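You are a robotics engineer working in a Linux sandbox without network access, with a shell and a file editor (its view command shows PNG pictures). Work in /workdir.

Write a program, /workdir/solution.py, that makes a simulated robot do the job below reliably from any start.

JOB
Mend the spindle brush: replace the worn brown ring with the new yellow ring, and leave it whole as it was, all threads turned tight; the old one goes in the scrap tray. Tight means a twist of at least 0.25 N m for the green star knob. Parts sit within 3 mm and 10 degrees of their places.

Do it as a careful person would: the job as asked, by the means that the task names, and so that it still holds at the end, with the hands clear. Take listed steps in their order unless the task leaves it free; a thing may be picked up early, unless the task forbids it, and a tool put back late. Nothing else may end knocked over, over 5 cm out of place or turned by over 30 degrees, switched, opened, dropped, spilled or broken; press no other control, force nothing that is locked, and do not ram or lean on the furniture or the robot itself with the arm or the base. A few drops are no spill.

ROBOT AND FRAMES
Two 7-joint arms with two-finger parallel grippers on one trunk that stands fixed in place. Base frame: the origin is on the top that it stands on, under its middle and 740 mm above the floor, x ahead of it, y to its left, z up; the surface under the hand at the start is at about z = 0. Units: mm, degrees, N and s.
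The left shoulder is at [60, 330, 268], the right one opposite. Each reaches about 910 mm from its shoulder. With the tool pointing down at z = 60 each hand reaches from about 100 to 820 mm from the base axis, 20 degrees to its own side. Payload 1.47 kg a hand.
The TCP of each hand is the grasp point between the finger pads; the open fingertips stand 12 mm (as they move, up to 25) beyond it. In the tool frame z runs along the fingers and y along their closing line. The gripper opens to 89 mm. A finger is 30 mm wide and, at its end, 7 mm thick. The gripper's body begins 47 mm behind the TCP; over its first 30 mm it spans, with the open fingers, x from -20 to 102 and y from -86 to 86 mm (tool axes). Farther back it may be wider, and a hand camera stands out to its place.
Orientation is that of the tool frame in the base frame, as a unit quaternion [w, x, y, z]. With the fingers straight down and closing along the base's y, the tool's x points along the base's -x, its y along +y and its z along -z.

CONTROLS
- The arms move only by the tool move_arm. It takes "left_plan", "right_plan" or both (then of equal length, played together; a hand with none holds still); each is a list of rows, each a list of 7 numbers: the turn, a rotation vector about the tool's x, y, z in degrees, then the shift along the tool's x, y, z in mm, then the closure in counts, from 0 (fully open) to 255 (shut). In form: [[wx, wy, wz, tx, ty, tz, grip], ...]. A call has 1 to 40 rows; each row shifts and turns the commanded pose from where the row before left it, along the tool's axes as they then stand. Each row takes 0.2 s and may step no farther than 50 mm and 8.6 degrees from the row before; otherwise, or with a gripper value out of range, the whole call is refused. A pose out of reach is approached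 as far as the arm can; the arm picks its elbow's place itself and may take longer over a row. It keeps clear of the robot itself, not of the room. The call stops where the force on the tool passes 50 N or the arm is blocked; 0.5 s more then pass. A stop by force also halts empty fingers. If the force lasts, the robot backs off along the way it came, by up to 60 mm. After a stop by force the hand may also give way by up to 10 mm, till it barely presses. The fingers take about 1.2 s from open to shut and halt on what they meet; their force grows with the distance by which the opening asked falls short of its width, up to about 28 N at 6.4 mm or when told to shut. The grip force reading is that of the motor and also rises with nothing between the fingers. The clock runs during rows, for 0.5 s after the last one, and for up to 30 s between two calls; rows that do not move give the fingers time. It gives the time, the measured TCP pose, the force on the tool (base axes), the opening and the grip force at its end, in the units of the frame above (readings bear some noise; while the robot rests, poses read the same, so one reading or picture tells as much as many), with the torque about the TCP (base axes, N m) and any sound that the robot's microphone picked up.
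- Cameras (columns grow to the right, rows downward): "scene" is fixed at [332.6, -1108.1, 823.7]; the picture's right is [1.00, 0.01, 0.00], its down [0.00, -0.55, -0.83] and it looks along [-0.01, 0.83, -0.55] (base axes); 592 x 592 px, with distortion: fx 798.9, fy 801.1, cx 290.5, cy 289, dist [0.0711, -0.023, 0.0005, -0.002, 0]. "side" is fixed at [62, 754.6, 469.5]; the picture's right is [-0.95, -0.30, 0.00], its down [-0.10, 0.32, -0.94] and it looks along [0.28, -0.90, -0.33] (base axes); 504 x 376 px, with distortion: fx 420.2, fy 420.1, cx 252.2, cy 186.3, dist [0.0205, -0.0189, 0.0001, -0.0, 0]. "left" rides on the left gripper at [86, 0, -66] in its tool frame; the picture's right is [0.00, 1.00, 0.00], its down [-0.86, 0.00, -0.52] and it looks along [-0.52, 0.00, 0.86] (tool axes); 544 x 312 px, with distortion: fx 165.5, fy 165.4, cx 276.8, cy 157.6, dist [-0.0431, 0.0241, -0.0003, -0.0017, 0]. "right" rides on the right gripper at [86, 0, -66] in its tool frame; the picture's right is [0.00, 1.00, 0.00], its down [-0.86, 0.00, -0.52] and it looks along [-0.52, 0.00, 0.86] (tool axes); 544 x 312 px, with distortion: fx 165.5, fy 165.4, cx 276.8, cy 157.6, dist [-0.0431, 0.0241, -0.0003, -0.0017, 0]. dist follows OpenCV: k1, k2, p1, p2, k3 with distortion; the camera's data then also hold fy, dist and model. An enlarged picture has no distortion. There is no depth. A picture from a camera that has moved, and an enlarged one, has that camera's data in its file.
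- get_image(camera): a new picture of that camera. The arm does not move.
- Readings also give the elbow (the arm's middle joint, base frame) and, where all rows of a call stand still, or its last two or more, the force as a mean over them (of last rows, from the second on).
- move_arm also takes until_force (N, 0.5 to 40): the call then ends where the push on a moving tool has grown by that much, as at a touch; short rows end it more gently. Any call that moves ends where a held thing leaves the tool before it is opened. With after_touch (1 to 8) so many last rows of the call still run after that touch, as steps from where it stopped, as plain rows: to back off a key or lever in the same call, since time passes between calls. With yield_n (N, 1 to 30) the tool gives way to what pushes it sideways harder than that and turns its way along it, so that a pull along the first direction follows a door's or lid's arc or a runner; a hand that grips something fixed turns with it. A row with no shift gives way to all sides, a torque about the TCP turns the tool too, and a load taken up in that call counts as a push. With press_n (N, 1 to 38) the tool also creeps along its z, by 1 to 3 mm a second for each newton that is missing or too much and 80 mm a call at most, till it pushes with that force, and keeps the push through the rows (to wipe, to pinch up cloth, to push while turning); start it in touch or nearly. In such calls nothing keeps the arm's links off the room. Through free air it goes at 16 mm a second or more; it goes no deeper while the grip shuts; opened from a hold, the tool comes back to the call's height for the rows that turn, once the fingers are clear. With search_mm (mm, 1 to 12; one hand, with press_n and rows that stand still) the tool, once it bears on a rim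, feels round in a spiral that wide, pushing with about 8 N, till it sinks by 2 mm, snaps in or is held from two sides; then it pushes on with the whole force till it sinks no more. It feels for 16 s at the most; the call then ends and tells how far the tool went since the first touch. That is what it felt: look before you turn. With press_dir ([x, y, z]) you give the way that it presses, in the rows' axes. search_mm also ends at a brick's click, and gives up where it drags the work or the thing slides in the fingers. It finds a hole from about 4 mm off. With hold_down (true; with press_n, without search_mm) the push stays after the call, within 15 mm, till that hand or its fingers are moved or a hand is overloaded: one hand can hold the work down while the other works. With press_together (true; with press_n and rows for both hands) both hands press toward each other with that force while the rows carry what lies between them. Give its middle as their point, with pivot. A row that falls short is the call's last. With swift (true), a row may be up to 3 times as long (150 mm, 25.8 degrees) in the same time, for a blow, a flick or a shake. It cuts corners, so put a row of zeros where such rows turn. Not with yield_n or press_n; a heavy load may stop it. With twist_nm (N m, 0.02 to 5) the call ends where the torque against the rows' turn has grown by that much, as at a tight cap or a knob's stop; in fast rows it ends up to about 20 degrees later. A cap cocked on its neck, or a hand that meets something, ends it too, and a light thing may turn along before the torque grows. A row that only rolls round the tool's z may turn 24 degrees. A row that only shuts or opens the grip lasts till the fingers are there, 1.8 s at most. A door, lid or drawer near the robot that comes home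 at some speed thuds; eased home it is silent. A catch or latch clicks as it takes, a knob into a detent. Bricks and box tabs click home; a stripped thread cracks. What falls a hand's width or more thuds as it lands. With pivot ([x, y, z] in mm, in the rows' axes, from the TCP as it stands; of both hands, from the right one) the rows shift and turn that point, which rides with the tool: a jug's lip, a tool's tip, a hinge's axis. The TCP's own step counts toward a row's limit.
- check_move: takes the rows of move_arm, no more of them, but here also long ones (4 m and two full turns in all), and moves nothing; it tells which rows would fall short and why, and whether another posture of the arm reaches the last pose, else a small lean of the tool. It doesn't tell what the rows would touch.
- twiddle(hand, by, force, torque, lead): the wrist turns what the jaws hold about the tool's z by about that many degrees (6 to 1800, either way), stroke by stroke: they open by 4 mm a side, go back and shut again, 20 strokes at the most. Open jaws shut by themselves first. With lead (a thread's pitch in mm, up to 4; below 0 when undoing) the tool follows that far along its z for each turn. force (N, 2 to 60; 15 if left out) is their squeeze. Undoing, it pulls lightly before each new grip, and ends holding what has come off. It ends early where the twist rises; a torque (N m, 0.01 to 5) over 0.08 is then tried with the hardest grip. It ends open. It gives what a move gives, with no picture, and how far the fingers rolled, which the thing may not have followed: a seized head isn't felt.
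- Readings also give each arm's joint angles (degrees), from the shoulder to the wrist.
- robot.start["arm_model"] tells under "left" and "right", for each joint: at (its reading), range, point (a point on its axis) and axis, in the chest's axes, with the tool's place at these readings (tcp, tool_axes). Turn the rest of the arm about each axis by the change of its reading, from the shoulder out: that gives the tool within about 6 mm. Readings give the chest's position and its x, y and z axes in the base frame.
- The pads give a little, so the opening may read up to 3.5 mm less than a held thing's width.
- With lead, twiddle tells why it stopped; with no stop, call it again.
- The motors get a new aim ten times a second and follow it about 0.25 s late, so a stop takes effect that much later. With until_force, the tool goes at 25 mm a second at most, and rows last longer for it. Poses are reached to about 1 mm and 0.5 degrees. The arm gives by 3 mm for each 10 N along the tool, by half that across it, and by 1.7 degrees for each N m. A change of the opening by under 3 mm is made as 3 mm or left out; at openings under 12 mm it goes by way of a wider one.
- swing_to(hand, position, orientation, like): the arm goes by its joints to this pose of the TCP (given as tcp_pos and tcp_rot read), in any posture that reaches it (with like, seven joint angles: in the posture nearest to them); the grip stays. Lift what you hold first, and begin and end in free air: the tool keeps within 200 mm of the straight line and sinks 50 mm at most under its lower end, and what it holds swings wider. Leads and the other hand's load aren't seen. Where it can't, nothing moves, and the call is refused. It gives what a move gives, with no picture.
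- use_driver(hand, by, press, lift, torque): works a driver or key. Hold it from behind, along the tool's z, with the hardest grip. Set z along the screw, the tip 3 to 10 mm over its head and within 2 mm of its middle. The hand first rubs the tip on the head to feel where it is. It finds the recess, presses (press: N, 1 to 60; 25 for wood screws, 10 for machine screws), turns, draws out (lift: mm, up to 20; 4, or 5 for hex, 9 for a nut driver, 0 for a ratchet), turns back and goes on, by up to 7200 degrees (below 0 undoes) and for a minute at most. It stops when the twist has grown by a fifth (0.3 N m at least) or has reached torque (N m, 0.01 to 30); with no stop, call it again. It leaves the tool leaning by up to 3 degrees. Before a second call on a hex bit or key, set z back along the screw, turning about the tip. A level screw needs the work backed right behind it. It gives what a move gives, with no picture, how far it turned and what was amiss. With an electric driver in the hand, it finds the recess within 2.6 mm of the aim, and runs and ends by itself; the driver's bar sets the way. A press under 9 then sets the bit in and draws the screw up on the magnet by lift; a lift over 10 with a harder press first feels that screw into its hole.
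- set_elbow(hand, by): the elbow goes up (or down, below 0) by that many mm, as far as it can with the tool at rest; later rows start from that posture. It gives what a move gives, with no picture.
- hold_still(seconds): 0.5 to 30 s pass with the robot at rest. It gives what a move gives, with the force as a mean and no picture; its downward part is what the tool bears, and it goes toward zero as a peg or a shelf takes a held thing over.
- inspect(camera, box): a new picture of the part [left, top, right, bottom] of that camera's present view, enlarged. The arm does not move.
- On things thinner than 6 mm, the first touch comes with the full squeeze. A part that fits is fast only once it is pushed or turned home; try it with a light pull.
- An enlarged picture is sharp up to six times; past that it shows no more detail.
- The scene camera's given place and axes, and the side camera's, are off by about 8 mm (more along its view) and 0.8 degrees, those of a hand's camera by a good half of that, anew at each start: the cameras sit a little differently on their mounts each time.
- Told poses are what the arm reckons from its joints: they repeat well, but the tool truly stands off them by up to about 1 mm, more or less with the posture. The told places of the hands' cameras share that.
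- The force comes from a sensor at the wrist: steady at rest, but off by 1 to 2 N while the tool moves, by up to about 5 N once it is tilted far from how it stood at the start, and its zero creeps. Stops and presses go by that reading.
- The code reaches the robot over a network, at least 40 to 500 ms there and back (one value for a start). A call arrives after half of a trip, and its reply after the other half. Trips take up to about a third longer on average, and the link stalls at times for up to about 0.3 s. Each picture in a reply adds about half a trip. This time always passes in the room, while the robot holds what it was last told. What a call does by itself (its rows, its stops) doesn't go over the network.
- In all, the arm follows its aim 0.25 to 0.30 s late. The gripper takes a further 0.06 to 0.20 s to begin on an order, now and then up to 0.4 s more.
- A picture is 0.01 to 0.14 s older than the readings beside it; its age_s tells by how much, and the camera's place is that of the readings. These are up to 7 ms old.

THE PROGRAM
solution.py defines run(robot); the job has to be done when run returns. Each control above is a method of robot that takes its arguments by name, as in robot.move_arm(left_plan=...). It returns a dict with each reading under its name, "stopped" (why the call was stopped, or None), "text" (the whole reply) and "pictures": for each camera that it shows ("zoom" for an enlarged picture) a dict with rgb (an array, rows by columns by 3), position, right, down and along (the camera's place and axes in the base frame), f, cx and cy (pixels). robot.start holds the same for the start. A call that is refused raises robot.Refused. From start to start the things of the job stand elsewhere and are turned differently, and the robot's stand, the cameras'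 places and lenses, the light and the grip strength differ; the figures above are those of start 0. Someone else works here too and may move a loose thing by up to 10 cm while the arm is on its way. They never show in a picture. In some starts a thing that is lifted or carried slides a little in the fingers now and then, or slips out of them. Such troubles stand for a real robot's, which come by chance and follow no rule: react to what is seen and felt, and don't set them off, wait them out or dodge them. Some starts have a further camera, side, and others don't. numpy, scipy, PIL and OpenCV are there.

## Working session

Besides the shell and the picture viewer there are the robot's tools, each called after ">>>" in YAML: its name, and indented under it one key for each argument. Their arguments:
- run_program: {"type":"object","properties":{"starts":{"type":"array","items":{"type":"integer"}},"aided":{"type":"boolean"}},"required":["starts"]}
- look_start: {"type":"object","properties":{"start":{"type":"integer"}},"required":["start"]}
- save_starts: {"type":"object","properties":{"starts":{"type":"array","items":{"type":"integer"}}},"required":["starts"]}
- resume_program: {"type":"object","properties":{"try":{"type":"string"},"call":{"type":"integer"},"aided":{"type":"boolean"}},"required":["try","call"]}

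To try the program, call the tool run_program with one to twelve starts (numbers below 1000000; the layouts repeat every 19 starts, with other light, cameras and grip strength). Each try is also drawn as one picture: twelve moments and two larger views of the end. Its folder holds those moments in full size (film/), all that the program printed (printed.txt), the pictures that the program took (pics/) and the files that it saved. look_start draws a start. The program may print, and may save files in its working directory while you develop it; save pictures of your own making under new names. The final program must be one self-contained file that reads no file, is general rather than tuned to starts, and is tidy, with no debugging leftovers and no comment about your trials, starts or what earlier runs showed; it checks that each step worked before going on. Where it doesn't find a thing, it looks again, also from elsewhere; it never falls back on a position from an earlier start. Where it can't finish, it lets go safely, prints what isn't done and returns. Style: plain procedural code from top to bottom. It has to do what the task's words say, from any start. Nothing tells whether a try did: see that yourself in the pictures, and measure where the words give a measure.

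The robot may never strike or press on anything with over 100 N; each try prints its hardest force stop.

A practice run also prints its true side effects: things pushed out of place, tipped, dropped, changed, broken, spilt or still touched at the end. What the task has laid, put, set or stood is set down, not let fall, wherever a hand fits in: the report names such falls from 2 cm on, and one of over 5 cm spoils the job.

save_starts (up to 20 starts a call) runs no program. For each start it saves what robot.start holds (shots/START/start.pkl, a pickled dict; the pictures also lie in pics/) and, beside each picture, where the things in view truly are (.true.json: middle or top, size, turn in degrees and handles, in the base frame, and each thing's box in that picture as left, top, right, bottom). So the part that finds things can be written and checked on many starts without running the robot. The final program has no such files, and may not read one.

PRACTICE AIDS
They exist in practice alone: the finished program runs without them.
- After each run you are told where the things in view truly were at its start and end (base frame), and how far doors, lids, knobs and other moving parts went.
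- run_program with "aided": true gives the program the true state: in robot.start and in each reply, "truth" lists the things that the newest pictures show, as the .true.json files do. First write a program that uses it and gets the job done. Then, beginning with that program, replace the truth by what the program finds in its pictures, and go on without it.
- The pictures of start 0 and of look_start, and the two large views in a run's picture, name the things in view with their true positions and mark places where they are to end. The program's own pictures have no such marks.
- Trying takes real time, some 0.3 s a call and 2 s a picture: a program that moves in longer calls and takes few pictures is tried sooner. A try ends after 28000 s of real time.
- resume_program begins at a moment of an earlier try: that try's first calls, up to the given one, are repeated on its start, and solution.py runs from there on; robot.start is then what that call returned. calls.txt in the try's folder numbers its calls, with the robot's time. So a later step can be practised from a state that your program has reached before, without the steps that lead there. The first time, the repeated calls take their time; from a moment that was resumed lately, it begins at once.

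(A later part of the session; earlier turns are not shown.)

```bash
cd /workdir && sed -n 480,960p sol.py
```

```text
    steps = np.arange(-span - thing.width, span + thing.width, cell)
    places = np.stack(np.meshgrid(steps, steps, [0.0]), -1)[:, :, 0] + around
    face = places + [0, 0, thing.height * (1 if thing.kind in RINGS else 0.6)]
    shown = colour_map(picture, thing.colour, face)
    inner, outer = SIZES[thing.kind][2] / cell, thing.width / 2 / cell
    score = ring_mean(shown, inner, outer - 1 / cell) - ring_mean(shown, 1.15 * outer, 1.5 * outer)
    if inner * cell > 8:
        score -= 0.6 * ring_mean(shown, 0, 0.7 * inner)
    near = apart(places, around) <= span
    return places[near], score[near]


def outline(kind, yaw):
    """Points along each straight piece of a part's edges, and the pieces' normals."""
    points, normals = [], []
    for radius, angles, depth in EDGES[kind]:
        turns = [yaw + quarter + angle for quarter in range(0, 360, 90) for angle in angles]
        corners = np.array([radius * direction(turn) for turn in turns])
        for a, b in zip(corners, np.roll(corners, -1, 0)):
            points.append(np.linspace(a, b, 8)[1:-1] + [0, 0, SIZES[kind][1] - depth])
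            normals.append([(a + b) / np.linalg.norm(a + b)])
    return np.array(points), np.array(normals)


def edge_score(image, picture, kind, places, yaw, width):
    """How much of the part's outline shows as an edge, with its underside at each of the places."""
    points, normals = outline(kind, yaw)
    inside, outside = (
        sample(image, picture, places[:, None] + (points + s * normals).reshape(-1, 3))
        for s in (-width, width))
    step = (inside - outside).reshape(len(places), *points.shape).mean(2)
    contrast = np.linalg.norm(step * (2, 2, 1), axis=-1)
    return (contrast / (contrast + 0.15)).mean(1)


def ring_yaw(picture, place):
    """The turn of a ring's square hole, told by the twelve-sided rim of its dark hub."""
    turns, radii = np.arange(0, 360, 2), np.arange(11, 17.5, 0.05)
    rays = np.array([direction(turn) for turn in turns])
    red = cv2.GaussianBlur(picture.rgb[..., 0].astype(np.float32), (0, 0), 1)
    strip = sample(red, picture, place + [0, 0, SIZES["white"][1]] + radii[:, None, None] * rays)
    strip = cv2.GaussianBlur(np.log(strip + 20), (0, 0), 0.6, sigmaY=3)
    rim = radii[np.argmax(np.gradient(strip, axis=0), axis=0)]
    yaws = np.arange(-45, 45, 0.5)
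    off = abs(wrap(turns - yaws[:, None], 90))
    misfit = rim - np.where(off < 20, 13.63 / np.cos(np.radians(off)),
                            14.16 / np.cos(np.radians(off - 32.5)))
    # Take out the errors of size and centre, giving less and less weight to stray points.
    basis = np.column_stack([rays[:, :2], np.ones(len(turns))])
    left = misfit - np.median(misfit, axis=1, keepdims=True)
    for tolerance in (1, 0.6, 0.4, 0.25, 0.15):
        weighted = basis.T / (1 + (left[:, None] / tolerance) ** 2) ** 2
        errors = np.linalg.solve(weighted @ basis, weighted @ misfit[:, :, None])
        left = misfit - (basis @ errors)[:, :, 0]
    return yaws[np.argmax((1 / (1 + (left / 0.15) ** 2)).sum(1))]


def fit_edges(picture, kind, place, span, depth=0):
    """Fit a part's outline near the place; returns the place, its yaw and the score (0 to 1).

    With depth, the place may also move that far along the line of sight.
    """
    sight = place + [0, 0, SIZES[kind][1]] - true_camera(picture)[0]
    scale = picture.lens["f"] / (sight @ picture.axes[:, 2])
    yaw = 0
    for step, width in ((0.8, 1.1), (0.4, 0.7), (0.2, 0.45), (0.08, 0.4)):
        image = colours(picture, 0.6 * width * scale)
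        shifts = np.arange(-round(span / step), round(span / step) + 1) * step
        tries = place + np.stack(np.meshgrid(shifts, shifts, [0.0]), -1).reshape(-1, 3)
        place = tries[np.argmax(edge_score(image, picture, kind, tries, yaw, width))]
        if depth:
            tries = place + np.linspace(-depth, depth, 21)[:, None] * sight / abs(sight[2])
            place = tries[np.argmax(edge_score(image, picture, kind, tries, yaw, width))]
        if kind in RINGS:
            yaw = ring_yaw(picture, place)
        span, depth = 3 * step / 2, depth / 2
    return place, yaw, edge_score(image, picture, kind, place[None], yaw, width)[0]


def measure(picture, part, around, span, depth=0):
    """Find the part within span of a place, by colour and then by its edges; None if not there."""
    places, scores = likeness(picture, part, around, span)
    if scores.max() < 0.35:
        return None
    place, yaw, score = fit_edges(picture, part.kind, places[np.argmax(scores)], 5, depth)
    return (place, yaw) if score > 0.25 else None


# ---------------------------------------------------------------- finding things

def viewpoints():
    """Hands and poses from which their cameras look straight down on the table from high up.

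    The first two lie between the shoulders. A wall may stand beyond the table's edges, so the
    others are given only where the table is known to lie below.
    """
    hands = sorted(SIDE, key=lambda hand: SIDE[hand] * pose(hand)[0][1])
    for turn in (-35, 5, 40):
        for hand in hands:
            s = SIDE[hand]
            position = [60, 330 * s, 450] + 244 * direction(s * turn)
            facing = attitude(s * (turn - 135), 31)
            if turn < 0 or room_at(position - 247 * facing[:, 2]) > 0:
                yield hand, (position, facing)


def map_table(pictures):
    """Note where the table is bare, and how far each point is from large things and its edges."""
    job.bare = np.max([colour_map(p, "table", GRID) for p in pictures], axis=0) > 0.5
    covered = (~job.bare).astype(np.uint8)
    disc = cv2.getStructuringElement(cv2.MORPH_ELLIPSE, (21, 21))
    large = cv2.morphologyEx(covered, cv2.MORPH_OPEN, disc)
    large = cv2.dilate(large, np.ones((7, 7), np.uint8)) & covered
    job.room = CELL * (cv2.distanceTransform(1 - large, cv2.DIST_L2, 5)
                       - cv2.distanceTransform(large, cv2.DIST_L2, 5))


def unobscured(picture, places):
    """Which of the places the camera sees past the robot and the spindle."""
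    balls = [trunk_balls()]
    for hand in SIDE:
        centres, radii = arm_balls(hand, np.array([picture.reading[hand + "_joint angles"]]), 0)
        count = 16 if hand == picture.hand else None
        balls.append((centres[0, :count], radii[:count]))
    if job.axis is not None:
        balls.append(([at_height(job.axis, z) for z in range(40, 170, 15)], [24] * 9))
    centres = np.vstack([b[0] for b in balls]) - picture.position
    rays = places - picture.position
    rays /= np.linalg.norm(rays, axis=1, keepdims=True)
    along = np.maximum(rays @ centres.T, 0)
    return ((centres ** 2).sum(1) - along ** 2 > np.hstack([b[1] for b in balls]) ** 2).all(1)


def floor_at(place):
    """The height of what a loose part would lie on there."""
    if job.tray.place is not None and apart(place, job.tray.place) < 60:
        return TRAY_FLOOR
    return PLATE_TOP if apart(place, job.axis) < 58 else 0


def spot(picture, thing, misses=()):
    """Look for a loose thing anywhere in a wide picture; tells whether its place is now known."""
    places, scores = likeness(picture, thing, np.array([250.0, 0, 0]), 700)
    places, scores = places[scores > 0.4], scores[scores > 0.4]
    taken = [t.place for t in job.things if t.place is not None and t is not thing
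             and not t.mounted and t.kind != "tray" and thing.kind != "tray"]
    possible = (room_at(places) > 5) & unobscured(picture, places + [0, 0, thing.height])
    possible &= sum(apart(places, place) < 25 for place in [*taken, *taken, *misses]) < 2
    if not possible.any():
        return False
    place = places[possible][np.argmax(scores[possible])]
    thing.place = at_height(place, 0 if thing.kind == "tray" else floor_at(place))
    thing.yaw, thing.mounted = None, False
    return True


def search(thing, hand, misses=()):
    """Look for a loose thing from where the hand is, then from all viewpoints of both hands."""
    thing.place = None
    rise(hand)
    if spot(wide_picture(hand), thing, misses):
        return True
    for looker, view in sorted(viewpoints(), key=lambda entry: entry[0] != hand):
        if reach(looker, view) and spot(wide_picture(looker), thing, misses):
            return True
    return False


def survey():
    """Look over the table until the spindle is found; returns the pictures."""
    for hand in SIDE:
        set_opening(hand, 0)
    pictures, views = [], viewpoints()
    for first in views:
        for hand, view in [first] if pictures else [first, next(views)]:
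            travel(hand, view)
        for hand in SIDE:
            pictures.append(wide_picture(hand))
            middle = sample(pictures[-1].rgb, pictures[-1], GRID[45:85, 70:130])
            job.table_colour.setdefault(hand, np.median(middle, (0, 1)))
        map_table(pictures)
        above = np.array([250.0, 0, job.knob.seat])
        found = [likeness(picture, job.knob, above, 600) for picture in pictures[-2:]]
        places = found[0][0]
        scores = sum(ring[1] for ring in found) * (room_at(places) > 60)
        if scores.max() > 0.55:
            job.axis = at_height(places[np.argmax(scores)], 0)
            return pictures
    raise RuntimeError("the spindle's knob is nowhere to be seen")


def find_loose_things(pictures):
    """Place the tray and the yellow ring by the survey's pictures, or else search for them."""
    map_table(pictures)
    nearest = sorted(pictures[-2:], key=lambda picture: apart(picture.position, job.axis))
    for thing in (job.tray, job.yellow):
        if not any(spot(picture, thing) for picture in nearest) and not search(thing, "left"):
            raise RuntimeError(f"the {thing.name} is nowhere to be seen")


# ---------------------------------------------------------------- choosing how to work

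def choose_rest():
    """For each arm, a pose above the table, near its own column and well away from the spindle."""
    turns = np.arange(-30, 91, 15)
    for hand, s in SIDE.items():
        places = np.array([[60, 330 * s, 470] + 300 * direction(s * turn) for turn in turns])
        best = np.argmax(np.minimum(380, apart(places, job.axis)) + np.minimum(60, room_at(places)))
        job.rest_poses[hand] = (places[best], attitude(s * (turns[best] - 135), 0))
        job.rest_angles[hand] = inverse(hand, [job.rest_poses[hand]])[0][0]


def roll_range(hand):
    """The lowest heading and the angle through which the upright hand can turn over the knob."""
    poses = [grip_pose(job.knob, at_height(job.axis, z), h, 0)
             for h in HEADINGS for z in (job.knob.seat, CARRY)]
    free = ease(hand, poses, 70, ["spindle"]).reshape(len(HEADINGS), 2).min(1) > 6
    wrist = inverse(hand, poses[::2])[0][:, 6]
    free &= abs(wrist) < 165
    runs = [np.argmin(np.roll(free, -i)) for i in range(len(free))]
    return HEADINGS[np.argmax(runs)], 15 * (max(runs) - 1)


def choose_stance(hands):
    """Choose one of the hands, and its heading, for the work at the spindle."""
    ring, best = job.yellow, 0
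    way = ((ring.seat, 0), (150, 0), (CARRY, 0), (CARRY, 50))
    for hand in hands:
        poses = [grip_pose(ring, at_height(job.axis, z) - back * direction(h), h, LEAN)
                 for h in HEADINGS for z, back in way]
        eases = ease(hand, poses, 75, ["spindle"]).reshape(len(HEADINGS), -1).min(1)
        first, stroke = roll_range(hand)
        to_tray = grip_ease(hand, job.brown, at_height(job.tray.place, TRAY_FLOOR), HEADINGS, LEAN)
        to_ring = grip_ease(hand, ring, ring.place, HEADINGS, LEAN)
        merit = min(eases.max(), 35) + stroke / 20
        merit += 8 * (to_tray.max() > 2) + 8 * (to_ring.max() > 3)
        if eases.max() > 4 and stroke >= 60 and merit > best:
            best, job.hand, job.heading = merit, hand, HEADINGS[np.argmax(eases)]
            job.first_heading, job.stroke = first, stroke
    if not best:
        raise RuntimeError("neither arm has room to work at the spindle")


def calibrate(hand):
    """Find how the hand's camera sits on its mount, from views of the knob on the spindle."""
    seat, pictures, used = at_height(job.axis, job.knob.seat), [], []
    for tilt, ahead, aside, z in ((0, 0, 0, 240),) * 3 + (
            (LEAN, 0, 0, 235), (LEAN, -65, 35, 240), (LEAN, -20, -40, 235), (LEAN, -35, 0, 325)):
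        views = [(at_height(seat, z) + ahead * direction(h) + aside * direction(h + 90),
                  attitude(h, tilt)) for h in HEADINGS]
        if tilt:
            merit = -abs(wrap(HEADINGS - (job.heading if hand == job.hand else heading_of(hand))))
        else:
            merit = np.min([abs(wrap(HEADINGS - h)) for h in used or [job.heading]], axis=0)
            merit = -abs(merit - 120)
        free = ease(hand, views, 75) > 12
        for index in [i for i in np.argsort(-merit, kind="stable") if free[i]][:5:2]:
            if reach(hand, views[index]):
                if not pictures:
                    set_opening(hand, 75)
                pictures.append(close_up(hand, seat + [0, 0, 15], 80 if pictures else 110))
                used.append(HEADINGS[index])
                break
    for _ in range(2):
        seat, agreeing = solve_mount(pictures, seat) if pictures else (seat, 0)
    if agreeing >= 4:
        job.axis = at_height(seat, 0)
    elif hand == job.hand:
        raise RuntimeError("the views of the knob do not agree")
    else:
        job.mount_error[hand] = np.zeros(6)


def solve_mount(pictures, seat):
    """Fit the camera's mount and the knob's place; returns it and how many pictures agree."""
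    hand, top = pictures[0].hand, [0, 0, job.knob.height]
    seen = []
    for picture in pictures:
        found = measure(picture, job.knob, seat, 30, depth=14)
        if found:
            distance = np.linalg.norm(found[0] + top - true_camera(picture)[0])
            seen.append((picture, project(picture, found[0] + top), distance))

    def misfit(values):
        knob = at_height(values[6:], seat[2]) + top
        terms = [values[:3] / 15, values[3:6] / 1.5, (knob - seat)[:2] / 100]
        for picture, pixel, distance in seen:
            reckoned = np.linalg.norm(knob - true_camera(picture, values)[0])
            terms.append((project(picture, knob, values) - pixel) * reckoned / picture.lens["f"])
            terms.append([(reckoned - distance) / 10])
        return np.concatenate(terms)

    fit = least_squares(misfit, [*job.mount_error[hand], *seat[:2]], loss="soft_l1")
    job.mount_error[hand] = fit.x[:6]
    return at_height(fit.x[6:], seat[2]), (np.hypot(fit.fun[8::3], fit.fun[9::3]) < 2).sum()


def grips_for_mounting(part):
    """Hand, headings and tilt with which the part can go straight onto the spindle."""
    if part.kind == "knob":
        return job.hand, HEADINGS, 0
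    if part.kind in RINGS and part.yaw is not None:
        return job.hand, job.heading + part.yaw - job.shaft_yaw + np.arange(0, 360, 90), LEAN
    return job.hand, HEADINGS, LEAN


def all_grips():
    """Every hand, heading and tilt, ending with finer steps for parts in cramped places."""
    hands = (job.hand, OTHER[job.hand])
    return ([(hand, HEADINGS, tilt) for tilt in TILTS for hand in hands]
            + [(hand, np.arange(-180, 180, 5), tilt) for tilt in (-32, LEAN, 45) for hand in hands])


def choose_grip(part, place, options):
    """Of the options (hand, headings, tilt), the first if it has room there, else a roomy one."""
    best, grip, enough = 2, None, 4.5
    for hand, headings, tilt in options:
        eases = np.minimum(grip_ease(hand, part, place, headings, tilt), 15)
        for tried, blocked in job.blocked_grips:
            if apart(tried, place) < 15 and blocked[::2] == (hand, tilt):
                eases[abs(wrap(headings - blocked[1])) < 10] = 0
        if eases.max() > best:
            wrist = inverse(hand, [grip_pose(part, place, h, tilt) for h in headings])[0][:, 6]
            turn = abs(wrist - job.reading[hand + "_joint angles"][6])
            merit = (eases - 2) * (1 - turn / 600)
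            best, grip = eases.max(), (hand, headings[np.argmax(merit)], tilt)
        if best > enough:
            break
        enough = 12
    return grip


def free_place(part, hand, tilts, taker):
    """A bare patch near the spindle and a heading: this hand can lay the part there at each of
    the tilts, and the taker can grip it."""
    free = (ring_mean(job.bare.astype(np.float32), 0, 40 / CELL) > 0.97) & (job.room > 75)
    for centre, middle, half, _ in lumps([part.name]):
        free &= apart(GRID, centre) > middle + half + 62
    for place, _ in job.blocked_grips:
        free &= apart(GRID, place) > 60
    places = GRID[::3, ::3][free[::3, ::3]]
    column = np.minimum(apart(places, (60, 330)), apart(places, (60, -330)))
    cramped = np.maximum(0, 140 - places[:, 0]) + np.maximum(0, 220 - column)
    places = places[np.argsort(apart(places, job.axis) + 2 * cramped)][:150]
    headings = job.heading + HEADINGS[::2]
    best = (3, None)
    for count, place in enumerate(places):
        eases = np.min([grip_ease(hand, part, place, headings, tilt) for tilt in tilts], axis=0)
        if eases.max() > best[0]:
            taken = grip_ease(taker, part, place, headings, 0 if part.kind == "knob" else LEAN)
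            # A ring may come to lie at any turn, so one side of four must be in reach for each.
            taken = taken.reshape(4, 3).max(0).min() if part.kind in RINGS else taken.max()
            if taken > best[0]:
                best = (min(eases.max(), taken), place, headings[eases >= min(eases.max(), 8)])
        if best[0] > max(8, 20 - count / 5):
            break
    if best[1] is None:
        raise RuntimeError(f"there is no room to lay down the {part.name}")
    return best[1], choose_grip(part, best[1], [(hand, best[2], tilts[0])])[1]


# ---------------------------------------------------------------- taking and laying down

def look_for(part, hand, misses=()):
    """Find a part that has left the fingers: on the spindle, or else on the table."""
    job.held = None
    set_opening(hand, part.width + 20)
    rise(hand)
    lost_at = pose(hand)[0]
    if apart(lost_at, job.axis) < 70 and on_spindle(part):
        return
    if lay_flat(part, lost_at, misses):
        return
    if search(part, hand, misses):
        lay_flat(part, part.place, misses)
    elif not on_spindle(part):
        # It may have rolled away on its edge, which shows only from close by.
        places = GRID[6::26, 6::26][job.room[6::26, 6::26] > 0]
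        places = places[np.argsort(apart(places, lost_at))]
        if not any(lay_flat(part, place, misses) for place in places):
            raise RuntimeError(f"the {part.name} is lost")


def lay_flat(part, place, misses):
    """Look for the part around a place, pushing it over if it is on its edge; True if it lies."""
    for _ in range(6):
        patch = patch_below(part, place, misses)
        if not patch:
            return False
        middle, faces = patch
        overhead, place = apart(middle, place) < 40, at_height(middle, floor_at(middle))
        if overhead and faces is None:
            part.place, part.yaw, part.mounted = place, None, False
            return True
        if overhead and not push_over(part, place, faces):
            return False
    return False


def patch_below(part, place, misses):
    """Look straight down for a stray patch of the part's colour and size near the place.

    Returns its middle and, if it is as narrow as a part on its edge, the heading that it faces.
    """
    views = [(at_height(place, 245) - 40 * direction(h), attitude(h, 31)) for h in HEADINGS]
    for hand in (job.hand, OTHER[job.hand]):
        eases = ease(hand, views, 88)
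        if eases.max() > 6 and reach(hand, views[np.argmax(eases)]):
            break
    else:
        return None
    set_opening(hand, 88)
    picture = close_up(hand, at_height(place, 0), 330)
    steps = np.arange(-150, 150)
    points = np.stack(np.meshgrid(steps, steps, [0.0]), -1)[:, :, 0]
    points += at_height(place, part.height)
    shown = (colour_map(picture, part.colour, points) > 0.5) & (room_at(points) > 10)
    shown[shown] = unobscured(picture, points[shown])
    for other in job.things:
        if other is not part and other.colour == part.colour and other.place is not None:
            shown &= other.mounted | (apart(points, other.place) > other.width / 2 + 6)
    shown = cv2.morphologyEx(shown.astype(np.uint8), cv2.MORPH_CLOSE, np.ones((3, 3), np.uint8))
    blobs = cv2.findContours(shown, cv2.RETR_EXTERNAL, cv2.CHAIN_APPROX_SIMPLE)[0]
    for blob in sorted(blobs, key=cv2.contourArea, reverse=True):
        centre, sides, turn = cv2.minAreaRect(blob)
        middle = points[0, 0] + [*centre, 0]
        narrow, wide = sorted(sides)
        lying = narrow > 0.7 * wide
        fits = (0.8 if lying else 0.5) < wide / part.width < 1.5 and narrow > 0.75 * part.height
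        solid = cv2.contourArea(blob) > 0.6 * narrow * wide
        if fits and solid and sum(apart(middle, miss) < 25 for miss in misses) < 2:
            return middle, None if lying else turn + 90 * (sides[0] > sides[1])
    return None


def push_over(part, foot, faces):
    """Topple a part from its edge with the back of a finger; False if there is no room."""
    best = (3, None)
    for hand, tilt, way, side in product(SIDE, (0, LEAN, -30), (faces, faces + 180), (90, -90)):
        facing = attitude(way + side, tilt)
        touch = foot + [0, 0, 0.7 * part.width] - facing @ [-15 * np.sign(tilt), 0, fingertip(0)]
        start, end, beyond = (touch + ahead * direction(way) for ahead in (
            -part.height / 2 - 20, part.height / 2 + 5, part.width))
        poses = [(place, facing) for place in (at_height(start, CARRY), start, end, beyond)]
        merit = min(ease(hand, poses, 0, [part.name]).min(), 20 if tilt else 25)
        if merit > best[0]:
            best = (merit, hand, poses)
    if not best[1] or not reach(best[1], best[2][0]):
        return False
    _, hand, (_, start, end, _) = best
    set_opening(hand, 0)
    move(hand, at_height(start[0], 110))
    if lower(hand, *start, 6) < 3:
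        move(hand, *end, step=5, until_force=8)
    rise(hand)
    return True


def on_spindle(part):
    """Look whether the part sits on the spindle, at whatever height."""
    if not reach(job.hand, grip_pose(job.yellow, at_height(job.axis, CARRY), job.heading, LEAN)):
        return False
    set_opening(job.hand, 80)
    picture = close_up(job.hand, at_height(job.axis, part.seat + 20), 90)
    places = np.array([at_height(job.axis, z) for z in range(part.seat - 2, STUD_TOP + 2)])
    scores = edge_score(colours(picture, 1.5), picture, part.kind, places, job.shaft_yaw, 0.7)
    found = measure(picture, part, places[np.argmax(scores)], 4)
    if found:
        part.place, part.mounted = at_height(job.axis, found[0][2]), True
    return bool(found)


def close_on(part, hand, heading, tilt):
    """Go down around the part, grip it and lift it; tells whether the hand then holds it."""
    position, facing = grip_pose(part, part.place, heading, tilt)
    if lower(hand, position, facing, 8) > 12 or apart(pose(hand)[0], position) > 4:
        job.blocked_grips.append((part.place, (hand, heading, tilt)))
        return False
    if part.mounted and part.kind == "white":
        note_shaft(part)
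    set_opening(hand, 0)
```

```bash
cd /workdir && sed -n 960,1422p sol.py
```

```text
    set_opening(hand, 0)
    if not holds(hand, part):
        return False
    job.held = SimpleNamespace(part=part, hand=hand, heading=heading, tilt=tilt, yaw=part.yaw,
                               offset=facing.T @ (part.place - pose(hand)[0]) * (1, 0, 1))
    part.place, part.mounted = None, False
    rise(hand)
    return holds(hand, part)


def note_shaft(ring):
    """From a ring between the open fingers, refine the shaft's place and the turn of its square."""
    found = measure(close_up(job.hand, ring.place + [0, 0, ring.height], 70), ring, ring.place, 5)
    if found and ring.name not in job.shaft_views:
        job.shaft_views[ring.name] = found
        places, yaws = zip(*job.shaft_views.values())
        job.axis = at_height(np.mean(places, axis=0), 0)
        job.shaft_yaw = yaws[0] + np.mean(wrap(np.array(yaws) - yaws[0], 90))
    ring.yaw = job.shaft_yaw


def approach(part, grip):
    """Bring the open hand down to just above the part; False if the arm does not get there."""
    hand, heading, tilt = grip
    if not reach(hand, grip_pose(part, at_height(part.place, CARRY), heading, tilt)):
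        return False
    job.closure[hand] = closure_for(part.width + 20)
    z, step = (185, 8) if part.mounted else (LOOK - 2 * min(tilt, 0), 35)
    return move(hand, *grip_pose(part, at_height(part.place, z), heading, tilt), step=step)


def take(part, wanted):
    """Lift the part from wherever it is, with the grip that wanted(part) names if there is room."""
    misses = []
    for _ in range(20):
        if not part.mounted:
            grip = choose_grip(part, part.place, [wanted(part)] + all_grips())
        elif part.kind == "knob":
            grip = (job.hand, job.first_heading, 0)
        else:
            grip = (job.hand, job.heading, LEAN)
        if not grip:
            raise RuntimeError(f"there is no room to grip the {part.name}")
        hand, heading, tilt = grip
        planned = part.place
        if not approach(part, grip):
            job.blocked_grips.append((planned, grip))
            continue
        if not part.mounted:
            found = measure(close_up(hand, planned + [0, 0, part.height], 110), part, planned, 35)
            if not found:
                misses.append(planned)
                look_for(part, hand, misses)
                continue
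            part.place, part.yaw = found
            grip = choose_grip(part, part.place, [wanted(part), (hand, np.array([heading]), tilt)])
            if (not grip or grip[::2] != (hand, tilt) or abs(wrap(grip[1] - heading)) > 10
                    or apart(part.place, planned) > 15):
                continue
            heading = grip[1]
            move(hand, *grip_pose(part, at_height(part.place, 30), heading, tilt))
        if close_on(part, hand, heading, tilt):
            return
        look_for(part, hand)
    raise RuntimeError(f"the {part.name} cannot be picked up")


def carry_pose(underside, heading):
    """The tool's pose that puts the held part's underside at that point."""
    facing = attitude(heading, job.held.tilt)
    return underside - facing @ job.held.offset, facing


def carry(place, heading):
    """Carry the held part to a point; tells whether it got there, still in the fingers."""
    hand, part = job.held.hand, job.held.part
    if not reach(hand, carry_pose(at_height(place, CARRY), heading)):
        return False
    if holds(hand, part) and place[2] != CARRY:
        return move(hand, *carry_pose(place, heading), step=25) and holds(hand, part)
    return holds(hand, part)


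def release(place, heading, margin=20):
    held = job.held
    set_opening(held.hand, held.part.width + margin)
    held.part.place = place
    held.part.yaw = (held.yaw or 0) + heading - held.heading
    job.held = None
    rise(held.hand)


def set_down(place, heading, margin=20, slack=2):
    """Lower the held part till it rests at the place and let go; False if it does not get there."""
    hand, part = job.held.hand, job.held.part
    if not carry(at_height(place, 36), heading):
        return False
    left = lower(hand, *carry_pose(place + [0, 0, 8], heading), 4)
    if left < 2 and holds(hand, part):
        left = lower(hand, *carry_pose(place - [0, 0, 8], heading), 4, step=2) - 16
    if left > slack or not holds(hand, part):
        return False
    release(place, heading, margin)
    return True


def lay_aside(taker):
    """Lay the held part on the table within the taker's reach, or find it if it slips away."""
    hand, part = job.held.hand, job.held.part
    # A part that touches down early at a second place, too, has tilted in the fingers.
    for slack in (2, 16, 16, 16):
        place, heading = free_place(part, hand, [job.held.tilt], taker)
        if set_down(place, heading, slack=slack):
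            return
        if not holds(hand, part):
            look_for(part, hand)
            return
        job.blocked_grips.append((place, (hand, heading, job.held.tilt)))
    raise RuntimeError(f"the {part.name} cannot be laid down")


# ---------------------------------------------------------------- the steps of the job

def knob_is_free():
    """Pull lightly at the gripped knob; it is free if it comes up."""
    before = pose(job.hand)[0][2]
    move(job.hand, job.aim[job.hand][0] + [0, 0, 20], step=2, until_force=6)
    return pose(job.hand)[0][2] - before > 3


def knob_pose(heading, raised=0):
    """The tool's pose for the knob on the spindle, raised that far from its seat."""
    return grip_pose(job.knob, at_height(job.knob_axis, job.knob.seat + raised), heading, 0)


def regrip_knob(heading, raised):
    """Open, roll the hand back to one end of its stroke and shut; True if the knob is there."""
    hand, middle = job.hand, job.first_heading + job.stroke / 2
    set_opening(hand, 58)
    roll(hand, wrap(heading_of(hand) - middle) + middle - heading)
    move(hand, *knob_pose(heading, raised))
    set_opening(hand, 0)
    return holds(hand, job.knob)


def sight_knob():
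    """Where the knob appears to be, seen at a slant from the pose that grips it on its seat."""
    hand, knob, heading = job.hand, job.knob, job.first_heading + job.stroke
    set_opening(hand, 70)
    above = reach(hand, knob_pose(heading, CARRY - knob.seat))
    if not above or lower(hand, *knob_pose(heading), 8) > 4:
        raise RuntimeError("the fingers do not get down to the knob")
    seat = at_height(job.knob_axis, knob.seat)
    seen = measure(close_up(hand, seat + [0, 0, knob.height], 80), knob, seat, 10)
    if not seen:
        raise RuntimeError("the knob is not to be seen between the fingers")
    return seen[0]


def unscrew_knob(turns):
    """Undo the knob, which holds for that many turns at least, and lay it on the table."""
    hand, knob = job.hand, job.knob
    for turned in range(0, 14 * 360, job.stroke):
        if not regrip_knob(job.first_heading, np.clip(PITCH * turned / 360 - 1, 0, THREAD)):
            look_for(knob, hand)
            return
        roll(hand, -job.stroke, lead=PITCH)
        if turned + job.stroke > turns * 360 and knob_is_free():
            break
    else:
        raise RuntimeError("the knob does not come off")
    job.held = SimpleNamespace(part=knob, hand=hand, heading=heading_of(hand), tilt=0, yaw=0,
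                               offset=np.array([0, 0, fingertip(knob.width) + 3]))
    knob.place, knob.mounted = None, False
    give_up_grip(knob)


def take_off(part):
    """Take the part off the spindle and lay it on the table."""
    for _ in range(5):
        if not part.mounted:
            return
        take(part, grips_for_mounting)
        lay_aside(job.hand)
    raise RuntimeError(f"the {part.name} stays on the spindle")


def look_at_tray(hand, heading):
    """Bring the tray's place up to date, looking past what the hand holds."""
    tray = job.tray
    before = tray.place
    for back in (100, 50, 0):
        view = carry_pose(at_height(before, CARRY) - back * direction(heading), heading)
        if (back == 0 or ease(hand, [view], 55)[0] > 5) and reach(hand, view):
            break
    places, scores = likeness(wide_picture(hand), tray, before, 160)
    if scores.max() > 0.6:
        tray.place = places[scores > scores.max() - 0.03].mean(0)
    elif not search(tray, hand):
        raise RuntimeError("the scrap tray is lost")


def lies_in_tray(ring, hand):
    """Look down from where the hand is whether the ring lies within the tray."""
    picture = wide_picture(hand)
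    places, scores = likeness(picture, job.tray, ring.place, 45)
    return scores.max() > 0.4 and likeness(picture, ring, ring.place, 25)[1].max() > 0.4


def scrap(ring):
    """Put the worn ring into the tray, by way of the table if only the other arm reaches it."""
    for _ in range(8):
        floor = at_height(job.tray.place, TRAY_FLOOR)
        grip = choose_grip(ring, floor, all_grips())
        if not grip:
            raise RuntimeError("neither arm reaches into the scrap tray")
        if not job.held:
            take(ring, lambda part: (grip[0], HEADINGS, grip[2]))
        hand = job.held.hand
        direct = choose_grip(ring, floor, [(hand, HEADINGS, job.held.tilt)])
        if not direct:
            lay_aside(grip[0])
            continue
        look_at_tray(hand, direct[1])
        if apart(job.tray.place, floor) < 25:
            if set_down(at_height(job.tray.place, TRAY_FLOOR), direct[1], margin=14):
                if lies_in_tray(ring, hand):
                    return
            elif holds(hand, ring):
                lay_aside(hand)
        if job.held and not holds(hand, ring):
            look_for(ring, hand)
    raise RuntimeError("the brown ring does not get into the scrap tray")


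def check_seat_in_hand(heading):
    """Measure how the held part sits in the fingers; False if it has slid too far to be used."""
    held = job.held
    position, facing = pose(held.hand)
    expected = position + facing @ held.offset
    picture = close_up(held.hand, expected + [0, 0, held.part.height], 70)
    place, yaw, score = fit_edges(picture, held.part.kind, expected, 6)
    if score < 0.25 or apart(place, expected) > 3.5:
        return False
    held.offset = facing.T @ (place - position)
    if held.part.kind in RINGS:
        held.yaw, held.heading = yaw, heading
    return True


def slide_on(attempt):
    """Thread the held part onto the spindle, down to its seat; tells whether it got there."""
    held = job.held
    hand, part, heading = held.hand, held.part, job.heading
    if not carry(at_height(job.axis, CARRY) - 50 * direction(heading), heading):
        return False
    if not check_seat_in_hand(heading):
        return False
    if part.kind in RINGS:
        turn = wrap(job.shaft_yaw - held.yaw, 90)
        if abs(turn) > 12:
            return False
        heading += turn + (0, 0, 3, -3)[attempt % 4]
    move(hand, *carry_pose(at_height(job.axis, 200), heading))
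    move(hand, *carry_pose(at_height(job.axis, 180), heading))
    left = lower(hand, *carry_pose(at_height(job.axis, part.seat + 5), heading), 8)
    if left < 3 and holds(hand, part):
        lower(hand, *carry_pose(at_height(job.axis, part.seat - 6), heading), 5, step=2)
    if left >= 3 or not holds(hand, part):
        return False
    release(at_height(job.axis, part.seat), heading)
    part.mounted = True
    return True


def fetch_for_mounting(part):
    """Get the part into the working hand with a grip that suits the spindle."""
    for _ in range(5):
        take(part, grips_for_mounting)
        hand, headings, tilt = grips_for_mounting(part)
        if (job.held.hand, job.held.tilt) == (hand, tilt):
            if abs(wrap(headings - job.held.heading)).min() < 10:
                return
        lay_aside(job.hand)
    raise RuntimeError(f"the {part.name} cannot be gripped as the spindle needs it")


def give_up_grip(part):
    """After a failed try: lay the part down for a fresh grip, or find it if it has slipped."""
    rise(job.hand)
    if holds(job.hand, part):
        lay_aside(job.hand)
    else:
        look_for(part, job.hand)


def put_on(part):
    for attempt in range(8):
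        fetch_for_mounting(part)
        if slide_on(attempt):
            return
        give_up_grip(part)
    raise RuntimeError(f"the {part.name} does not go onto the spindle")


def turn_over(knob):
    """Turn the held knob over on the table, by taking it and laying it down at right angles."""
    hand, steep, back = job.hand, 62, -28
    rise(hand)
    place, heading = free_place(knob, hand, [0, steep, back], hand)
    laid = set_down(place, heading)
    for _ in range(2):
        laid = laid and approach(knob, (hand, heading, steep))
        laid = laid and close_on(knob, hand, heading, steep)
        if laid:
            job.held.offset += attitude(heading, steep).T @ [0, 0, knob.height / 2]
            job.held.offset -= attitude(heading, back).T @ [0, 0, knob.width / 2]
            job.held.tilt = back
            laid = set_down(place, heading, margin=30)
    if not laid:
        job.blocked_grips.append((place, (hand, heading, steep)))
        if job.held and holds(hand, knob):
            lay_aside(hand)
        look_for(knob, hand)


def set_knob_on_stud():
    """Lower the held knob onto the stud; returns how far above its seat it comes to rest."""
    hand, knob, heading = job.hand, job.knob, job.first_heading + job.stroke
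    if not carry(at_height(job.knob_sight, CARRY), heading) or not check_seat_in_hand(heading):
        return np.inf
    move(hand, *carry_pose(at_height(job.knob_sight, STUD_TOP + 8), heading))
    left = lower(hand, *carry_pose(at_height(job.knob_sight, knob.seat), heading), 4, step=1.5)
    return left if holds(hand, knob) else np.inf


def start_knob():
    """Turn the knob on the stud in a little; tells whether its thread holds."""
    hand, heading = job.hand, job.first_heading + job.stroke
    for turned in range(0, 540, job.stroke):
        if turned and not regrip_knob(heading, THREAD):
            return False
        move(hand, at_height(job.aim[hand][0], pose(hand)[0][2] - 1))
        if not roll(hand, job.stroke, step=15, lead=PITCH, twist_nm=0.2):
            return False
    return not knob_is_free()


def tighten_knob():
    """Run the knob down stroke by stroke and turn it tight; tells whether it sits on its seat."""
    hand, heading = job.hand, job.first_heading + job.stroke
    job.held = None
    for turned in range(540, 12 * 360, job.stroke):
        if not regrip_knob(heading, max(0, THREAD - PITCH * turned / 360)):
            return False
        slack = job.reading[hand + "_moment"][2]
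        if roll(hand, job.stroke, step=8, lead=PITCH, twist_nm=0.2):
            continue
        for _ in range(20):
            roll(hand, 1.5)
            if job.reading[hand + "_moment"][2] - slack > TIGHT:
                if command("hold_still", seconds=0.5)[hand + "_moment"][2] - slack > TIGHT:
                    return apart(sight_knob(), job.knob_sight) < 2
    raise RuntimeError("the knob does not get tight")


def screw_on_knob():
    for _ in range(8):
        fetch_for_mounting(job.knob)
        height = set_knob_on_stud()
        if height < THREAD / 2:
            # Only upside down does it slide past the thread.
            turn_over(job.knob)
        elif height > THREAD + 3 or not start_knob():
            give_up_grip(job.knob)
        elif tighten_knob():
            job.knob.mounted = True
            return
        else:
            unscrew_knob(0)
    raise RuntimeError("the knob's thread does not take")


def new_thing(name, kind, seat=None):
    return SimpleNamespace(name=name, kind=kind, seat=seat, width=SIZES[kind][0],
                           height=SIZES[kind][1], place=None, yaw=None, mounted=False,
                           colour="pale" if kind in ("white", "flange") else kind)


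def prepare():
    """Find the things, choose the working hand and measure where the spindle stands."""
    pictures = survey()
    choose_rest()
    find_loose_things(pictures)
    choose_stance(SIDE)
    calibrate(OTHER[job.hand])
    calibrate(job.hand)
    # With the cameras' mounts known, the same pictures give better places.
    find_loose_things(pictures)
    choose_stance([job.hand])
    for part in job.stack:
        part.place, part.mounted = at_height(job.axis, part.seat), True
    job.knob_axis = job.axis
    job.knob_sight = sight_knob()


def begin(robot):
    """Set up what is known before the first look."""
    vars(job).update(robot=robot, reading=robot.start, axis=None, shaft_yaw=0, shaft_views={},
                     held=None, rest_poses={}, rest_angles={}, table_colour={},
                     blocked_grips=[], room=np.zeros(GRID.shape[:2]) - 100, mount={},
                     closure=dict.fromkeys(SIDE, 0), resting=dict.fromkeys(SIDE, False),
                     mount_error={hand: np.zeros(6) for hand in SIDE})
    job.aim = {hand: pose(hand) for hand in SIDE}
    for hand, (position, facing) in job.aim.items():
        camera = robot.start["pictures"][hand]
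        job.mount[hand] = (facing.T @ (camera["position"] - position), facing.T @ camera_axes(camera))
    job.stack = [new_thing(*entry) for entry in STACK]
    job.knob, job.brown = job.stack[0], job.stack[-1]
    job.yellow = new_thing("yellow ring", "yellow", job.brown.seat)
    job.tray = new_thing("scrap tray", "tray")
    job.things = [*job.stack, job.yellow, job.tray]


def let_go():
    """Lay down whatever is still held, as far as that can be done, and draw both hands clear."""
    with suppress(RuntimeError, job.robot.Refused):
        if job.held:
            rise(job.held.hand)
            lay_aside(job.held.hand)
    for hand in SIDE:
        with suppress(RuntimeError, job.robot.Refused):
            if job.held and job.held.hand == hand and holds(hand, job.held.part):
                lower(hand, at_height(pose(hand)[0], 10), None, 4)
            set_opening(hand, 80)
            rise(hand)


def run(robot):
    begin(robot)
    undone = ["the brown ring is not in the scrap tray", "the yellow ring is not on the spindle",
              "the brush is not whole", "the knob is not tight"]
    try:
        prepare()
        unscrew_knob(5)
        for part in job.stack[:-1]:
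            take_off(part)
        scrap(job.brown)
        undone.pop(0)
        put_on(job.yellow)
        undone.pop(0)
        for part in reversed(job.stack[1:-1]):
            put_on(part)
        screw_on_knob()
        undone.clear()
        rest(job.hand)
    except (RuntimeError, robot.Refused) as trouble:
        print(f"Stopped: {trouble}.")
        let_go()
    if undone:
        print("Not done: " + "; ".join(undone) + ".")
    else:
        print("The brush is mended and the worn ring is in the scrap tray.")
```

```bash
cd /workdir && cat /tmp/t_stand.py; cat dev/build.sh; cat dev/hooks.py; cat dev/sum.sh; cat dev/ed.py
```

```text
_scrap = scrap
_rng = np.random.default_rng()
def _drop(part):
    take(part, lambda p: (job.hand, HEADINGS, 50)); hand = job.held.hand
    pl, h = free_place(part, hand, [job.held.tilt], hand)
    t = job.held.tilt - _rng.uniform(45, 85)
    pl = pl + [*_rng.uniform(-25, 25, 2), 0]
    z = _rng.choice([60, 120, 215])
    if t > -33 and ease(hand, [(at_height(pl, z), attitude(h, t))], 60)[0] > 8: reach(hand, (at_height(pl, 240), attitude(h, t))); move(hand, at_height(pl, z))
    else: carry(at_height(pl, CARRY), h)
    _w('#### DROP', part.name, pl, z, t)
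    set_opening(hand, 85)
    look_for(part, hand)
def scrap(ring):
    for part in (job.stack[1], job.stack[2], job.stack[3], job.knob, job.yellow, job.stack[1], job.knob):
        _drop(part)
    _scrap(ring)
cd /workdir; cat sol.py dev/hooks.py "$@" > solution.py; python3 -c "import ast;ast.parse(open('solution.py').read())"


# ======================= development hooks (not part of the program)
import time as _time, functools as _ft, traceback as _tb
np.set_printoptions(precision=1, suppress=True, linewidth=250)
_log = open('log.txt', 'w'); _depth = [0]; _truth = {}
def _w(*a):
    print('%6.1f %s' % (job.reading['clock'] if hasattr(job,'reading') else 0, ' ' * _depth[0]), *a, file=_log, flush=True)
def _s(v):
    if isinstance(v, SimpleNamespace): return getattr(v, 'name', 'pic')
    if isinstance(v, np.ndarray): return str(np.round(v, 1)) if v.size < 9 and v.ndim<2 else '_'
    if isinstance(v, (tuple, list)): return '(' + ','.join(_s(x) for x in v[:4]) + ')'
    if isinstance(v, (float, np.floating)): return '%.2f' % v
    return '' if callable(v) else str(v)
def _wrap(name, enter=True, extra=None):
    f = globals()[name]
    @_ft.wraps(f)
    def g(*a, **k):
        if enter: _w('>', name, *map(_s, a))
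        _depth[0] += 1
        try: r = f(*a, **k)
        except Exception as e:
            _w('!', name, repr(e)); raise
        finally: _depth[0] -= 1
        if r is not None or extra or not enter: _w('<', name, *([] if enter else map(_s, a)), '=', _s(r), extra(a, r) if extra else '')
        return r
    globals()[name] = g
_command = command; _n = [0]
def command(name, **k):
    try: r = _command(name, **k); _n[0] += 1
    except job.robot.Refused as e:
        _w('REFUSED', _n[0], name, str(e)[:200]); raise
    if 'truth' in r and r.get('pictures'): _truth['t'] = r['truth']
    h = k.get('hand') or k.get('camera') or ('left' if 'left_plan' in k else 'right')
    if name in ('move_arm', 'swing_to'):
        _w('.', _n[0], name[:2], h[0], np.array(r[h + '_tcp_pos']), 'F', np.array(r[h + '_force']), 'Mz', r[h + '_moment'][2], 'w', r[h + '_width'], 'J', *np.round(r[h + '_joint angles']).astype(int), (r['stopped'] or '')[:110], *[l for l in r['text'].split('\n') if 'sound' in l or 'heard' in l])
    else: _w('.', _n[0], name)
    return r
def _vs(kind, place):
    key = {'knob': 'knob', 'flange': 'flange', 'spacer': 'spacer'}.get(kind, kind)
    c = [t for t in _truth.get('t', []) if key in t['name'] and 'centre' in t]
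    if not c: return ''
    t = min(c, key=lambda t: np.linalg.norm(np.array(t['centre']) - place - [0, 0, SIZES[kind][1] / 2]))
    return 'ERR %s yaw %s tilt %s' % (place + [0, 0, SIZES[kind][1] / 2] - t['centre'], t['yaw'], t.get('tilt'))
for _f in 'survey take lay_aside scrap put_on slide_on start_knob tighten_knob unscrew_knob search look_for on_spindle look_at_tray set_down give_up_grip rest'.split(): _wrap(_f)
for _f in 'choose_grip free_place lower check_seat_in_hand knob_is_free measure'.split(): _wrap(_f, False)
_wrap('spot', False, lambda a, r: _s(a[1].place))
_wrap('likeness', False, lambda a, r: '%.2f %s' % (r[1].max(), r[0][r[1].argmax()]))
_wrap('fit_edges', False, lambda a, r: _vs(a[1], r[0]))
_wrap('calibrate', True, lambda a, r: '%s %s' % (job.mount_error[a[0]], job.axis))
_wrap('solve_mount', False)
_wrap('note_shaft', False, lambda a, r: '%s %.1f' % (job.axis, job.shaft_yaw))
_wrap('choose_stance', False, lambda a, r: (job.hand, job.heading, job.first_heading, job.stroke))
import pickle as _pk, base64 as _b64, zlib as _z
def _checkpoint(name):
    f = globals()[name]
    def g(*a):
        state = {k: v for k, v in vars(job).items() if k not in ('robot', 'reading')}
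        _pk.dump((state, a), open('state_%03d_%s.pkl' % (_n[0], name), 'wb'))
        return f(*a)
    globals()[name] = g
for _f in 'unscrew_knob take_off scrap put_on screw_on_knob start_knob tighten_knob'.split(): _checkpoint(_f)
def _restore(robot, blob):
    state, a = _pk.loads(_z.decompress(_b64.b64decode(blob)))
    vars(job).update(state, robot=robot, reading=robot.start)
    for h in SIDE:
        robot.start.setdefault('pictures', {}).setdefault(h, dict(rgb=np.zeros((312, 544, 3), 'uint8'), position=[0, 0, 0], right=[1, 0, 0], down=[0, 1, 0], along=[0, 0, 1], f=165.5, cx=276.8, cy=157.6, fy=165.4, dist=[-0.0431, 0.0241, -0.0003, -0.0017, 0]))
    return a
_wrap('sight_knob', False); _wrap('lies_in_tray', False); _wrap('let_go')
_travel = travel
def travel(hand, goal):
    r = _travel(hand, goal)
    if not r: _w('! travel', hand, goal[0])
    return r
_run = run
def run(robot):
    try: _run(robot)
    except Exception: _w(_tb.format_exc()); raise
    _w('END')
_wrap('patch_below', False, lambda a, r: str([(t['name'][:7], t['centre'], t['yaw'], t.get('tilt')) for t in job.reading.get('truth', []) if 'centre' in t and a[0].kind in t['name'] and t['centre'][2] < 40])); _wrap('lay_flat'); _wrap('push_over'); _wrap('turn_over'); _wrap('set_knob_on_stud', False)
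_restore0 = _restore
def _restore(robot, blob):
    a = _restore0(robot, blob)
    for t in job.things: t.colour = "pale" if t.kind in ("white", "flange") else t.kind
    job.aim = {h: pose(h) for h in SIDE}
    return a
def _stand_up(part, place=None):
    """test aid: put a part on its edge"""
    hand = job.hand
    take(part, lambda p: (hand, HEADINGS, 0)); hand = job.held.hand
    pl, h = free_place(part, hand, [job.held.tilt, 62, -28], hand)
    set_down(pl, h); approach(part, (hand, h, 62)); close_on(part, hand, h, 62)
    job.held.offset += attitude(h, 62).T @ [0, 0, part.height / 2]
    job.held.offset -= attitude(h, -28).T @ [0, 0, part.width / 2]
    job.held.tilt = -28
    set_down(pl, h, margin=30)
    return hand
# summary of notable events in run folders
for d in "$@"; do echo "== $d $(cat $d/printed.txt | tr '\n' ' ')"; grep "False\|! \|> look_for\|> search\|on_spindle\|give_up\|Error\|N$\|sound\|heard\|force on the tool pass\|blocked\|> slide_on [1-9]\|> let_go" $d/log.txt | grep -v "knob_is_free\|give_up_grip knob" | cut -c1-150 | sed 's/  */ /g' | head -${N:-14}; done
import re
class Ed:
    def __init__(s): s.t=open('/workdir/sol.py').read()
    def rep(s,a,b):
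        assert s.t.count(a)==1,(s.t.count(a),a); s.t=s.t.replace(a,b)
    def fn(s,name,new):
        m=re.search(r'^def %s\(.*?(?=^\n\n(def |# ---)|\Z)'%name,s.t,re.S|re.M); assert m,name
        s.t=s.t[:m.start()]+(new.strip('\n')+'\n' if new else '')+s.t[m.end()+(0 if new else 2):]
    def save(s): compile(s.t,'sol','exec'); open('/workdir/sol.py','w').write(s.t)
```

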